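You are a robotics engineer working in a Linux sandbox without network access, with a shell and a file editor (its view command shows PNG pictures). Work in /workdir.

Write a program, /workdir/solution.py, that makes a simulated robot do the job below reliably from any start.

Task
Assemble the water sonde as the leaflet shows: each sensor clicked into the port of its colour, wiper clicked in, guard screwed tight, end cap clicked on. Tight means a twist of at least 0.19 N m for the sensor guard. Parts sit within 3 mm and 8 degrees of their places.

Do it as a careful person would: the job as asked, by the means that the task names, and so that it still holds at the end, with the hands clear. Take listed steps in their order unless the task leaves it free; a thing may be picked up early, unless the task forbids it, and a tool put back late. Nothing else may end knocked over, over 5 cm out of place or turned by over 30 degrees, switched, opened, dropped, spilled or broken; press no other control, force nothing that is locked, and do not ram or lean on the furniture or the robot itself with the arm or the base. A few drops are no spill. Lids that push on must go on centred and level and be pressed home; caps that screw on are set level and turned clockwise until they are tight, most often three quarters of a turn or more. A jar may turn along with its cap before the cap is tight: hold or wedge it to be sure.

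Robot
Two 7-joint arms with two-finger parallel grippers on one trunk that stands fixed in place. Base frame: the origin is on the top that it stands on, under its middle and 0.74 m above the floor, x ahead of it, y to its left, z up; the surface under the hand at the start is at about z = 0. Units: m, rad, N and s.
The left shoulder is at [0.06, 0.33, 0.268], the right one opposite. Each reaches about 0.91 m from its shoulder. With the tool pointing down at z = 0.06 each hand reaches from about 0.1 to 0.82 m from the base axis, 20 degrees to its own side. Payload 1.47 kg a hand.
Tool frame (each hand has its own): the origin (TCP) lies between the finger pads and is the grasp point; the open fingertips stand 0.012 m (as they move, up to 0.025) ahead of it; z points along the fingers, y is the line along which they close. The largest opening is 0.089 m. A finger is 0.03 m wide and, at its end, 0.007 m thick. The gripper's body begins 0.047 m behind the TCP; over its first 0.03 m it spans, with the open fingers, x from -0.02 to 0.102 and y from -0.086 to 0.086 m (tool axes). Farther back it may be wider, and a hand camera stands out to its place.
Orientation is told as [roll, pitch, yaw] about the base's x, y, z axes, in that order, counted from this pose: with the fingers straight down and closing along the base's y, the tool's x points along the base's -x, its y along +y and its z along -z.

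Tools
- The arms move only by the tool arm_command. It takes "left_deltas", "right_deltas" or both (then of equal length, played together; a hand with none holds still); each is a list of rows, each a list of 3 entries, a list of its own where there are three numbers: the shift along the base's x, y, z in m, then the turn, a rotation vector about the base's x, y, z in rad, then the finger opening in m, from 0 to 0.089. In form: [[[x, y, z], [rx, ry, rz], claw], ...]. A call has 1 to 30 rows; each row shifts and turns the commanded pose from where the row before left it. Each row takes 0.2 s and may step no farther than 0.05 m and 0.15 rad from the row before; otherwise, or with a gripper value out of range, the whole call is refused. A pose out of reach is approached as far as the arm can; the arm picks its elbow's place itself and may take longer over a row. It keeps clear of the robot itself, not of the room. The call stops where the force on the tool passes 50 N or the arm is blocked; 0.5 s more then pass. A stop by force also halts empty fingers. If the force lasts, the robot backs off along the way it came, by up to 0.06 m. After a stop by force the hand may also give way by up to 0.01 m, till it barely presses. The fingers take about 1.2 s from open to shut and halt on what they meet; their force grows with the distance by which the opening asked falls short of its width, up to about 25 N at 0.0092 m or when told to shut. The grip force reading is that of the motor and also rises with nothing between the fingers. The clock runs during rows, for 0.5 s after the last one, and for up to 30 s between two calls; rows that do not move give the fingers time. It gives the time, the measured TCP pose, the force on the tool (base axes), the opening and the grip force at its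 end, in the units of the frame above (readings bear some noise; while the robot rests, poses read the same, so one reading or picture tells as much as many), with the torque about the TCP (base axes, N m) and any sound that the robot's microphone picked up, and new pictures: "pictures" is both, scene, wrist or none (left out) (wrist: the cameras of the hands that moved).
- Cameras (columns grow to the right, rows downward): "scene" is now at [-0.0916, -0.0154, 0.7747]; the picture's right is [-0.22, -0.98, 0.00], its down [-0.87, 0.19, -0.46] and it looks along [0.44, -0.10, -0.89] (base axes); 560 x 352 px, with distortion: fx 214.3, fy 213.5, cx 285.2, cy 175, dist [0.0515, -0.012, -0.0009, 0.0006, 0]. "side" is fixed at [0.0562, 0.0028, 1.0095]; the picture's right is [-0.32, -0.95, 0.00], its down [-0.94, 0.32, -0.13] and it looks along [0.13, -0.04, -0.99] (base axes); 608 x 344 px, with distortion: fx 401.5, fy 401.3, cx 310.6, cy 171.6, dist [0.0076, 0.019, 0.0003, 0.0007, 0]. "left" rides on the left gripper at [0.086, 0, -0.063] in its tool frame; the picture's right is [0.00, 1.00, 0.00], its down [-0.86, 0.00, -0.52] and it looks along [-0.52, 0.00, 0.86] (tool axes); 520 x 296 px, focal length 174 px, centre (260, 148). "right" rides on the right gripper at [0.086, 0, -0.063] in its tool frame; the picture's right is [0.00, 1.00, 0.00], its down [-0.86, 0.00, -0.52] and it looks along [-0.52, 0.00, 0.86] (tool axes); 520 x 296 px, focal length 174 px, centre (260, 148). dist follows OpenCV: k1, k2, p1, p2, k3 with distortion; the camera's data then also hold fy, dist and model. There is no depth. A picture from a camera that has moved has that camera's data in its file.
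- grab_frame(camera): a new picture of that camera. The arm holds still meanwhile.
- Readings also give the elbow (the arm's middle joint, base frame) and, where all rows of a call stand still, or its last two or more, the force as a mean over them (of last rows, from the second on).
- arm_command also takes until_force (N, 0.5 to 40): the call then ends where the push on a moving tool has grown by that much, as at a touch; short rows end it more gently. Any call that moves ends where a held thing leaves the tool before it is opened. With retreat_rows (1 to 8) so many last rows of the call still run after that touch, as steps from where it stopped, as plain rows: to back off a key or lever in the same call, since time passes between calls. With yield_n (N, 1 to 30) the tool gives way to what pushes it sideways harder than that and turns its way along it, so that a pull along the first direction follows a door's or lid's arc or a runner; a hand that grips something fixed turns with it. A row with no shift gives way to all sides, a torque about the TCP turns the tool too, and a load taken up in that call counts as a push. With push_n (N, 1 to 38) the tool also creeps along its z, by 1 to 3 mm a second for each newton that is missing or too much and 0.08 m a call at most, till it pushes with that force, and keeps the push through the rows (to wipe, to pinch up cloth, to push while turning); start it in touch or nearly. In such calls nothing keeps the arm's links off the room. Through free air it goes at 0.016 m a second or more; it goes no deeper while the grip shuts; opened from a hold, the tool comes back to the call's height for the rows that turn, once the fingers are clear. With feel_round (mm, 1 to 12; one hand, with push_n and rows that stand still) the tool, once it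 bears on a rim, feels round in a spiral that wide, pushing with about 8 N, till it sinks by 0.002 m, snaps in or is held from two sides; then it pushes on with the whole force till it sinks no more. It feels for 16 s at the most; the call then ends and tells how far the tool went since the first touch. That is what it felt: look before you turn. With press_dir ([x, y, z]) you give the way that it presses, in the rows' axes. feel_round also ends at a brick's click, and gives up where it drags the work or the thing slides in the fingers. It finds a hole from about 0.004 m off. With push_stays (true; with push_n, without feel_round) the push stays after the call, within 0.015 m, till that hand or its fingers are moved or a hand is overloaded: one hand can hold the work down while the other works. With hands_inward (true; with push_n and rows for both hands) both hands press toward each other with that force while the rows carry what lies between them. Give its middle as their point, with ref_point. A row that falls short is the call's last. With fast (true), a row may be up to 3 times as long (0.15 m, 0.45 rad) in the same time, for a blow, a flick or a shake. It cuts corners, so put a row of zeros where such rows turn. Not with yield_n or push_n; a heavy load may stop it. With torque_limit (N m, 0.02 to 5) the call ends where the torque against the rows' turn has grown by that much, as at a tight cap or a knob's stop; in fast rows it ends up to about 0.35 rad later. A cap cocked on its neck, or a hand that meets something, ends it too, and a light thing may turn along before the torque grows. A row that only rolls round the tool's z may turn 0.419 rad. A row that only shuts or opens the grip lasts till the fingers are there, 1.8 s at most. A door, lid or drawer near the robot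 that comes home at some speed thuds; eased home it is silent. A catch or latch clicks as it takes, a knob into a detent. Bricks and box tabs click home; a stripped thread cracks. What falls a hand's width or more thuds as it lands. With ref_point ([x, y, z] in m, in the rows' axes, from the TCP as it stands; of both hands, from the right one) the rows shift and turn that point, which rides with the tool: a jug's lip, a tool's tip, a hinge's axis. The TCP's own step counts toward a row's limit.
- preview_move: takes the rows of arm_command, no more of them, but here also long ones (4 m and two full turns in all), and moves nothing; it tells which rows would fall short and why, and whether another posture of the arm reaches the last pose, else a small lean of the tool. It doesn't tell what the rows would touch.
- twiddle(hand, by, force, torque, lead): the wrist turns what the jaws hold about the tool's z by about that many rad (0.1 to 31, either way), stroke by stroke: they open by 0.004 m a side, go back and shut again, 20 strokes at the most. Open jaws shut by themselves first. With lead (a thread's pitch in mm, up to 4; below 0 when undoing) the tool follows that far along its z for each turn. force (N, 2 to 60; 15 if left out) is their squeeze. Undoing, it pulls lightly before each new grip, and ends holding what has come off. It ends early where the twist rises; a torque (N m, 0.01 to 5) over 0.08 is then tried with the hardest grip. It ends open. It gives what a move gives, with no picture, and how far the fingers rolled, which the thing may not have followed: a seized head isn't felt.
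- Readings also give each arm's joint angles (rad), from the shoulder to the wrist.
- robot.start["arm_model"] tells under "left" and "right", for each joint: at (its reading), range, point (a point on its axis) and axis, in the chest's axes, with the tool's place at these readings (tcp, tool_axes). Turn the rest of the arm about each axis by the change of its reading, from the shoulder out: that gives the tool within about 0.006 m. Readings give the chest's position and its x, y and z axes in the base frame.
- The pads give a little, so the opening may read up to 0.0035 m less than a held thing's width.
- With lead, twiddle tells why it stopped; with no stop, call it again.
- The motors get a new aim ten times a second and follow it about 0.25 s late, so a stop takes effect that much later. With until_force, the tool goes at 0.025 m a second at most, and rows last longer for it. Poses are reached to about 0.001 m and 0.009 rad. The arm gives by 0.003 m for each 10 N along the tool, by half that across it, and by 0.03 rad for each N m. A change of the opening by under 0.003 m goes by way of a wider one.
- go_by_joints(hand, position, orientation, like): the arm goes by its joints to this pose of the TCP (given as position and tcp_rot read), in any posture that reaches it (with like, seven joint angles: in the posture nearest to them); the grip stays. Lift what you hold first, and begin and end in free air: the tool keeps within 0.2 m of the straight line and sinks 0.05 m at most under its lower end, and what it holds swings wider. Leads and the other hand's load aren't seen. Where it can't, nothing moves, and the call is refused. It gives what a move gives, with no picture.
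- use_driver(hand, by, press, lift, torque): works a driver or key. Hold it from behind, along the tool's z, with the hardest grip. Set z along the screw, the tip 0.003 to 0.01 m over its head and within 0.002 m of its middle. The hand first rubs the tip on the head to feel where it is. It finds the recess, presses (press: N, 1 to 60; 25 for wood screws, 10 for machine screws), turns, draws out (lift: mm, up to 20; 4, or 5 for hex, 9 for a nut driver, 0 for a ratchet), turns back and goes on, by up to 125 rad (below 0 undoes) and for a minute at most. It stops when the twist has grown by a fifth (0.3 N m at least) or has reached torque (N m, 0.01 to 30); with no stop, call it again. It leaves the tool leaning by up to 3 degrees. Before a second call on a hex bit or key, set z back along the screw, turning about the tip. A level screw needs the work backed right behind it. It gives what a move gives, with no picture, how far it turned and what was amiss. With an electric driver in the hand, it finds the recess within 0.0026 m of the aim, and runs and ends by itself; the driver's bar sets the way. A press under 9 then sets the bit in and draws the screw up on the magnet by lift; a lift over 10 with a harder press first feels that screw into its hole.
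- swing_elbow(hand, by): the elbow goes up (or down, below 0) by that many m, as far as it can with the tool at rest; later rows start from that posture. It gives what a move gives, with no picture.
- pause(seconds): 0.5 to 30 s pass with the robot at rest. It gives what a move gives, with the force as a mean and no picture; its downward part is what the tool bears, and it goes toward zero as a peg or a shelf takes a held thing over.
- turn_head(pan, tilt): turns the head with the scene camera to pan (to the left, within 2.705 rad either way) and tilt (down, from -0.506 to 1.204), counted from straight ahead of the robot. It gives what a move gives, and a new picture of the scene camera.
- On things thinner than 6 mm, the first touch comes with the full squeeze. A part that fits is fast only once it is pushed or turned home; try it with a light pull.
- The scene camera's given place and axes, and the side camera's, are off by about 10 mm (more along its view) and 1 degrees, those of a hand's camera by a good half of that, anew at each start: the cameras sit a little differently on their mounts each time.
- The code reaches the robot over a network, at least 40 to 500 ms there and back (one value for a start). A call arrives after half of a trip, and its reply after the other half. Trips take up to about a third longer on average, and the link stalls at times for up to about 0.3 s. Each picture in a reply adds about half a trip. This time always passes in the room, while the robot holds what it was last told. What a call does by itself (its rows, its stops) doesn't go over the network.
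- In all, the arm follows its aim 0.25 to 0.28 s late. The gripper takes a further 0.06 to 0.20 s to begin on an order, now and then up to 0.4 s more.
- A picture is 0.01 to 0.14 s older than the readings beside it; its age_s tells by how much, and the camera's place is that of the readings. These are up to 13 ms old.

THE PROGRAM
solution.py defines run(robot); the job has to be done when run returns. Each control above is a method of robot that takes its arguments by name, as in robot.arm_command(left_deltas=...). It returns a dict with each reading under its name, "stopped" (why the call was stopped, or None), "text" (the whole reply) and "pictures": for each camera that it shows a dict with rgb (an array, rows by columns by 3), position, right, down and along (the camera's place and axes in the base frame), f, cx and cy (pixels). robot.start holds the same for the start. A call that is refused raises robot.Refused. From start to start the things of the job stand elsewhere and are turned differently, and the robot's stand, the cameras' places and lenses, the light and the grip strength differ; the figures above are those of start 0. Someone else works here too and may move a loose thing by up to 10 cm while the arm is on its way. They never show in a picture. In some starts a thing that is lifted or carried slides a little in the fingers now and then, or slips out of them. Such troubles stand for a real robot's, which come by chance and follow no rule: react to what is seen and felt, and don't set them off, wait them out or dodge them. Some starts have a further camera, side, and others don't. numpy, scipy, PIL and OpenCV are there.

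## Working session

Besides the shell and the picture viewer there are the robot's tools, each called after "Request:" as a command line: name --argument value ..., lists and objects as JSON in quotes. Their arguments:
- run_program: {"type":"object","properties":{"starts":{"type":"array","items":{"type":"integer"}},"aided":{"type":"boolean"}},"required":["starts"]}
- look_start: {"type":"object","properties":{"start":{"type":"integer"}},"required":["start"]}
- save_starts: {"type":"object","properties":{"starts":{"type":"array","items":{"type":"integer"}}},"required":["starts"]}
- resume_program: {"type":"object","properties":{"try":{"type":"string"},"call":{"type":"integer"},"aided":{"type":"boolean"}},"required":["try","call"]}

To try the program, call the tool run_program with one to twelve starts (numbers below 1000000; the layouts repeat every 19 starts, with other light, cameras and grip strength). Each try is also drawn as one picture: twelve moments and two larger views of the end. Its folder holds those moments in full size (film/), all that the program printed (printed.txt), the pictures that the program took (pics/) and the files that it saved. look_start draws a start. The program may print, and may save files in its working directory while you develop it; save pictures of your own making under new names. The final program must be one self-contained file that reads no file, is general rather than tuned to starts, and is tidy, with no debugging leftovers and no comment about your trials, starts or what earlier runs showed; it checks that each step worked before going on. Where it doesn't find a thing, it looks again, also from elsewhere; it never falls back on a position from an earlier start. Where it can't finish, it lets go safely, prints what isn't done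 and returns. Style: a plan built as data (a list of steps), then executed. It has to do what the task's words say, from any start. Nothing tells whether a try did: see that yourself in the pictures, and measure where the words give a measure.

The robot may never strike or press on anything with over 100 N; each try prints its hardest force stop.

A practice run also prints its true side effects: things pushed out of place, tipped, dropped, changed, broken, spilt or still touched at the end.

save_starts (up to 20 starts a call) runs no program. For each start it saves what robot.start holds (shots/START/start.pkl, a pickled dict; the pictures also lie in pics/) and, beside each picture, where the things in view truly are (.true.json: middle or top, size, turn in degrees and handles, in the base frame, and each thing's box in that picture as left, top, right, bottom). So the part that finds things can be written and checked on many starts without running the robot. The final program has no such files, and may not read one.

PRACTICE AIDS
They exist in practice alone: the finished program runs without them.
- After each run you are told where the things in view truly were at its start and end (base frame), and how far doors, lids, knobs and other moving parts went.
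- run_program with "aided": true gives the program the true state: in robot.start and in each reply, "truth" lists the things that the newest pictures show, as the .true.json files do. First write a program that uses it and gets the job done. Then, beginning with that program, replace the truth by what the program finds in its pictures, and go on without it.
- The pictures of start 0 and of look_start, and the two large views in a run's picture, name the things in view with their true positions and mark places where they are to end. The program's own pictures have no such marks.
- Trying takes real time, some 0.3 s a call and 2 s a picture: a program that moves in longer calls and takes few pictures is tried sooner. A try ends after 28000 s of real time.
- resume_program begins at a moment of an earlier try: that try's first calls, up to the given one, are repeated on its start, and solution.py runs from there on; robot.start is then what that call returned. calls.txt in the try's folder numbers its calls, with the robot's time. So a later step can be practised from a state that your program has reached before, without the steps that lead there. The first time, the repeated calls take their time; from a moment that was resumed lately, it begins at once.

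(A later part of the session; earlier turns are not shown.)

View /workdir/view/a.png

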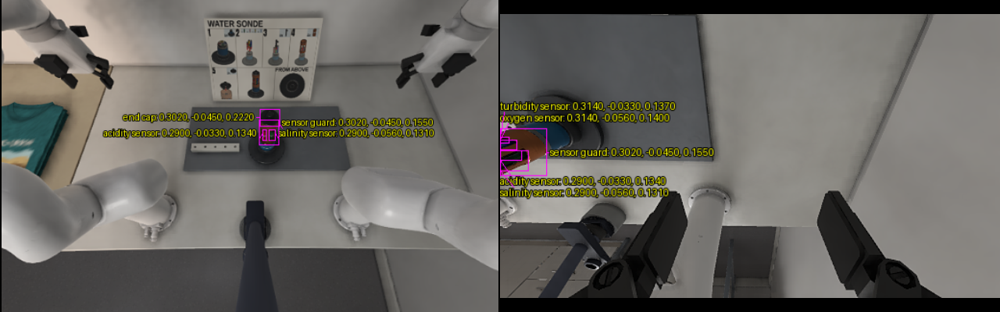

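Request:
run_program --starts '[570005,570006,570013,570015,570016,570017,570018]' --aided false

```text
start 570005: the program ran to its end; ended at 1108 s after 611 calls; force stops 0; side effects: none; picture: runs/040_start570005/film.png
truly, at the start (base frame, m): oxygen sensor middle [0.252, 0.238, 0.058], turned -90.0 degrees; turbidity sensor middle [0.252, 0.162, 0.055], turned -90.0 degrees; acidity sensor middle [0.252, 0.276, 0.052], turned -90.0 degrees; salinity sensor middle [0.252, 0.124, 0.049], turned -90.0 degrees; wiper middle [0.252, 0.193, 0.068], turned -90.0 degrees; sensor guard middle [0.274, -0.127, 0.069], turned 149.0 degrees; end cap middle [0.272, -0.283, 0.024], turned 33.0 degrees; sonde leaflet middle [0.577, 0.01, 0.133], turned -89.0 degrees; sonde kit board middle [0.307, 0.005, 0.013], turned -90.0 degrees; sonde body middle [0.252, 0.005, 0.059], turned -90.0 degrees
truly, at the end (base frame, m): oxygen sensor middle [0.264, -0.006, 0.14], turned 105.0 degrees; turbidity sensor middle [0.264, 0.017, 0.137], turned 0.0 degrees; acidity sensor middle [0.24, 0.017, 0.134], turned -105.0 degrees; salinity sensor middle [0.24, -0.006, 0.131], turned -75.0 degrees; wiper middle [0.253, -0.002, 0.15], turned -88.0 degrees; sensor guard middle [0.252, 0.005, 0.155], turned -156.0 degrees; end cap middle [0.252, 0.005, 0.222], turned 78.0 degrees
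The sonde is assembled.

start 570006: the program ran to its end; ended at 1160 s after 607 calls; force stops 0; side effects: none; picture: runs/040_start570006/film.png
truly, at the start (base frame, m): oxygen sensor middle [0.302, 0.238, 0.058], turned -90.0 degrees; turbidity sensor middle [0.302, 0.162, 0.055], turned -90.0 degrees; acidity sensor middle [0.302, 0.276, 0.052], turned -90.0 degrees; salinity sensor middle [0.302, 0.124, 0.049], turned -90.0 degrees; wiper middle [0.302, 0.193, 0.068], turned -90.0 degrees; sensor guard middle [0.225, -0.138, 0.069], turned 50.0 degrees; end cap middle [0.36, -0.166, 0.024], turned -96.0 degrees; sonde leaflet middle [0.632, 0.018, 0.133], turned -90.0 degrees; sonde body middle [0.302, 0.005, 0.059], turned -90.0 degrees; sonde kit board middle [0.357, 0.005, 0.013], turned -90.0 degrees
truly, at the end (base frame, m): oxygen sensor middle [0.314, -0.007, 0.14], turned -105.0 degrees; turbidity sensor middle [0.314, 0.017, 0.137], turned 0.0 degrees; acidity sensor middle [0.29, 0.017, 0.134], turned -103.0 degrees; salinity sensor middle [0.29, -0.006, 0.131], turned -73.0 degrees; wiper middle [0.302, -0.002, 0.15], turned -90.0 degrees; sensor guard middle [0.302, 0.005, 0.155], turned 84.0 degrees; end cap middle [0.302, 0.005, 0.222], turned -66.0 degrees
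The sonde is assembled.

start 570013: the program ran to its end; ended at 1197 s after 640 calls; force stops 0; side effects: none; picture: runs/040_start570013/film.png
truly, at the start (base frame, m): oxygen sensor middle [0.302, 0.238, 0.058], turned -90.0 degrees; turbidity sensor middle [0.302, 0.162, 0.055], turned -90.0 degrees; acidity sensor middle [0.302, 0.276, 0.052], turned -90.0 degrees; salinity sensor middle [0.302, 0.124, 0.049], turned -90.0 degrees; wiper middle [0.302, 0.193, 0.068], turned -90.0 degrees; sensor guard middle [0.346, -0.137, 0.069], turned -8.0 degrees; end cap middle [0.337, -0.251, 0.024], turned -21.0 degrees; sonde body middle [0.302, 0.005, 0.059], turned -90.0 degrees; sonde kit board middle [0.357, 0.005, 0.013], turned -90.0 degrees; sonde leaflet middle [0.627, 0.005, 0.133], turned -90.0 degrees
truly, at the end (base frame, m): oxygen sensor middle [0.314, -0.006, 0.14], turned -105.0 degrees; turbidity sensor middle [0.314, 0.017, 0.137], turned -12.0 degrees; acidity sensor middle [0.291, 0.017, 0.134], turned -103.0 degrees; salinity sensor middle [0.291, -0.006, 0.131], turned -73.0 degrees; wiper middle [0.303, -0.002, 0.15], turned -89.0 degrees; sensor guard middle [0.302, 0.006, 0.155], turned 41.0 degrees; end cap middle [0.302, 0.006, 0.222], turned 30.0 degrees
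While trying to click the green sensor into the green port: the green sensor slipped out of the fingers.
The sonde is assembled.

start 570015: the program ran to its end; ended at 1314 s after 603 calls; force stops 0; side effects: none; picture: runs/040_start570015/film.png
truly, at the start (base frame, m): oxygen sensor middle [0.302, 0.238, 0.058], turned -90.0 degrees; turbidity sensor middle [0.302, 0.162, 0.055], turned -90.0 degrees; acidity sensor middle [0.302, 0.276, 0.052], turned -90.0 degrees; salinity sensor middle [0.302, 0.124, 0.049], turned -90.0 degrees; wiper middle [0.302, 0.193, 0.068], turned -90.0 degrees; sensor guard middle [0.393, -0.243, 0.069], turned 137.0 degrees; end cap middle [0.267, -0.211, 0.024], turned 121.0 degrees; sonde body middle [0.302, 0.005, 0.059], turned -90.0 degrees; sonde kit board middle [0.357, 0.005, 0.013], turned -90.0 degrees; sonde leaflet middle [0.627, 0.005, 0.133], turned -90.0 degrees
truly, at the end (base frame, m): oxygen sensor middle [0.314, -0.006, 0.14], turned -105.0 degrees; turbidity sensor middle [0.314, 0.017, 0.137], turned 0.0 degrees; acidity sensor middle [0.291, 0.017, 0.134], turned -105.0 degrees; salinity sensor middle [0.291, -0.006, 0.131], turned -75.0 degrees; wiper middle [0.303, -0.002, 0.15], turned -89.0 degrees; sensor guard middle [0.303, 0.006, 0.155], turned -145.0 degrees; end cap middle [0.303, 0.006, 0.222], turned 150.0 degrees
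The sonde is assembled.

start 570016: the program ran to its end; ended at 1314 s after 649 calls; force stops 0; side effects: none; picture: runs/040_start570016/film.png
truly, at the start (base frame, m): oxygen sensor middle [0.252, 0.288, 0.058], turned -90.0 degrees; turbidity sensor middle [0.252, 0.212, 0.055], turned -90.0 degrees; acidity sensor middle [0.252, 0.326, 0.052], turned -90.0 degrees; salinity sensor middle [0.252, 0.174, 0.049], turned -90.0 degrees; wiper middle [0.252, 0.243, 0.068], turned -90.0 degrees; sensor guard middle [0.293, -0.235, 0.069], turned -78.0 degrees; end cap middle [0.34, -0.092, 0.024], turned -56.0 degrees; sonde leaflet middle [0.577, 0.055, 0.133], turned -90.0 degrees; sonde body middle [0.252, 0.055, 0.059], turned -90.0 degrees; sonde kit board middle [0.307, 0.055, 0.013], turned -90.0 degrees
truly, at the end (base frame, m): oxygen sensor middle [0.263, 0.043, 0.14], turned 90.0 degrees; turbidity sensor middle [0.264, 0.067, 0.137], turned -1.0 degrees; acidity sensor middle [0.24, 0.067, 0.134], turned -120.0 degrees; salinity sensor middle [0.24, 0.043, 0.131], turned -75.0 degrees; wiper middle [0.252, 0.048, 0.15], turned -89.0 degrees; sensor guard middle [0.252, 0.055, 0.155], turned -4.0 degrees; end cap middle [0.252, 0.055, 0.222], turned -41.0 degrees
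The sonde is assembled.

start 570017: the program ran to its end; ended at 1361 s after 668 calls; force stops 0; side effects: none; picture: runs/040_start570017/film.png
truly, at the start (base frame, m): oxygen sensor middle [0.252, 0.288, 0.058], turned -90.0 degrees; turbidity sensor middle [0.252, 0.212, 0.055], turned -90.0 degrees; acidity sensor middle [0.252, 0.326, 0.052], turned -90.0 degrees; salinity sensor middle [0.252, 0.174, 0.049], turned -90.0 degrees; wiper middle [0.252, 0.243, 0.068], turned -90.0 degrees; sensor guard middle [0.326, -0.074, 0.069], turned -102.0 degrees; end cap middle [0.21, -0.15, 0.024], turned -103.0 degrees; sonde body middle [0.252, 0.055, 0.059], turned -90.0 degrees; sonde kit board middle [0.307, 0.055, 0.013], turned -90.0 degrees; sonde leaflet middle [0.578, 0.079, 0.133], turned -91.0 degrees
truly, at the end (base frame, m): oxygen sensor middle [0.264, 0.044, 0.14], turned 90.0 degrees; turbidity sensor middle [0.264, 0.067, 0.137], turned 0.0 degrees; acidity sensor middle [0.241, 0.067, 0.134], turned -120.0 degrees; salinity sensor middle [0.241, 0.044, 0.131], turned -75.0 degrees; wiper middle [0.253, 0.048, 0.15], turned -89.0 degrees; sensor guard middle [0.253, 0.055, 0.155], turned -57.0 degrees; end cap middle [0.253, 0.055, 0.222], turned -67.0 degrees
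While trying to click the end cap on: the end cap is no longer where it was.
The sonde is assembled.

start 570018: the program ran to its end; ended at 1189 s after 600 calls; force stops 0; side effects: none; picture: runs/040_start570018/film.png
truly, at the start (base frame, m): oxygen sensor middle [0.302, 0.338, 0.058], turned -90.0 degrees; turbidity sensor middle [0.302, 0.262, 0.055], turned -90.0 degrees; acidity sensor middle [0.302, 0.376, 0.052], turned -90.0 degrees; salinity sensor middle [0.302, 0.224, 0.049], turned -90.0 degrees; wiper middle [0.302, 0.293, 0.068], turned -90.0 degrees; sensor guard middle [0.39, -0.063, 0.069], turned 135.0 degrees; end cap middle [0.218, -0.139, 0.024], turned 160.0 degrees; sonde leaflet middle [0.631, 0.113, 0.133], turned -91.0 degrees; sonde body middle [0.302, 0.105, 0.059], turned -90.0 degrees; sonde kit board middle [0.357, 0.105, 0.013], turned -90.0 degrees
truly, at the end (base frame, m): oxygen sensor middle [0.313, 0.093, 0.14], turned 105.0 degrees; turbidity sensor middle [0.313, 0.116, 0.137], turned 0.0 degrees; acidity sensor middle [0.29, 0.117, 0.134], turned 103.0 degrees; salinity sensor middle [0.29, 0.093, 0.131], turned -60.0 degrees; wiper middle [0.302, 0.098, 0.15], turned -88.0 degrees; sensor guard middle [0.302, 0.105, 0.155], turned -177.0 degrees; end cap middle [0.302, 0.105, 0.222], turned 177.0 degrees; sonde body middle [0.302, 0.105, 0.059], turned -90.0 degrees; sonde kit board middle [0.357, 0.105, 0.013], turned -90.0 degrees
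The sonde is assembled.
```

```bash
cd /workdir && cmp solution.py dev/clean_run038.py && echo identical && python3 -c "import ast;ast.parse(open('solution.py').read());print('parses')" && wc -l solution.py && (grep -nE "open\(|imwrite|\.save\(|pickle|truth|np\.load" solution.py || echo "no file access / truth use")
```

```text
identical
parses
1868 solution.py
no file access / truth use
```

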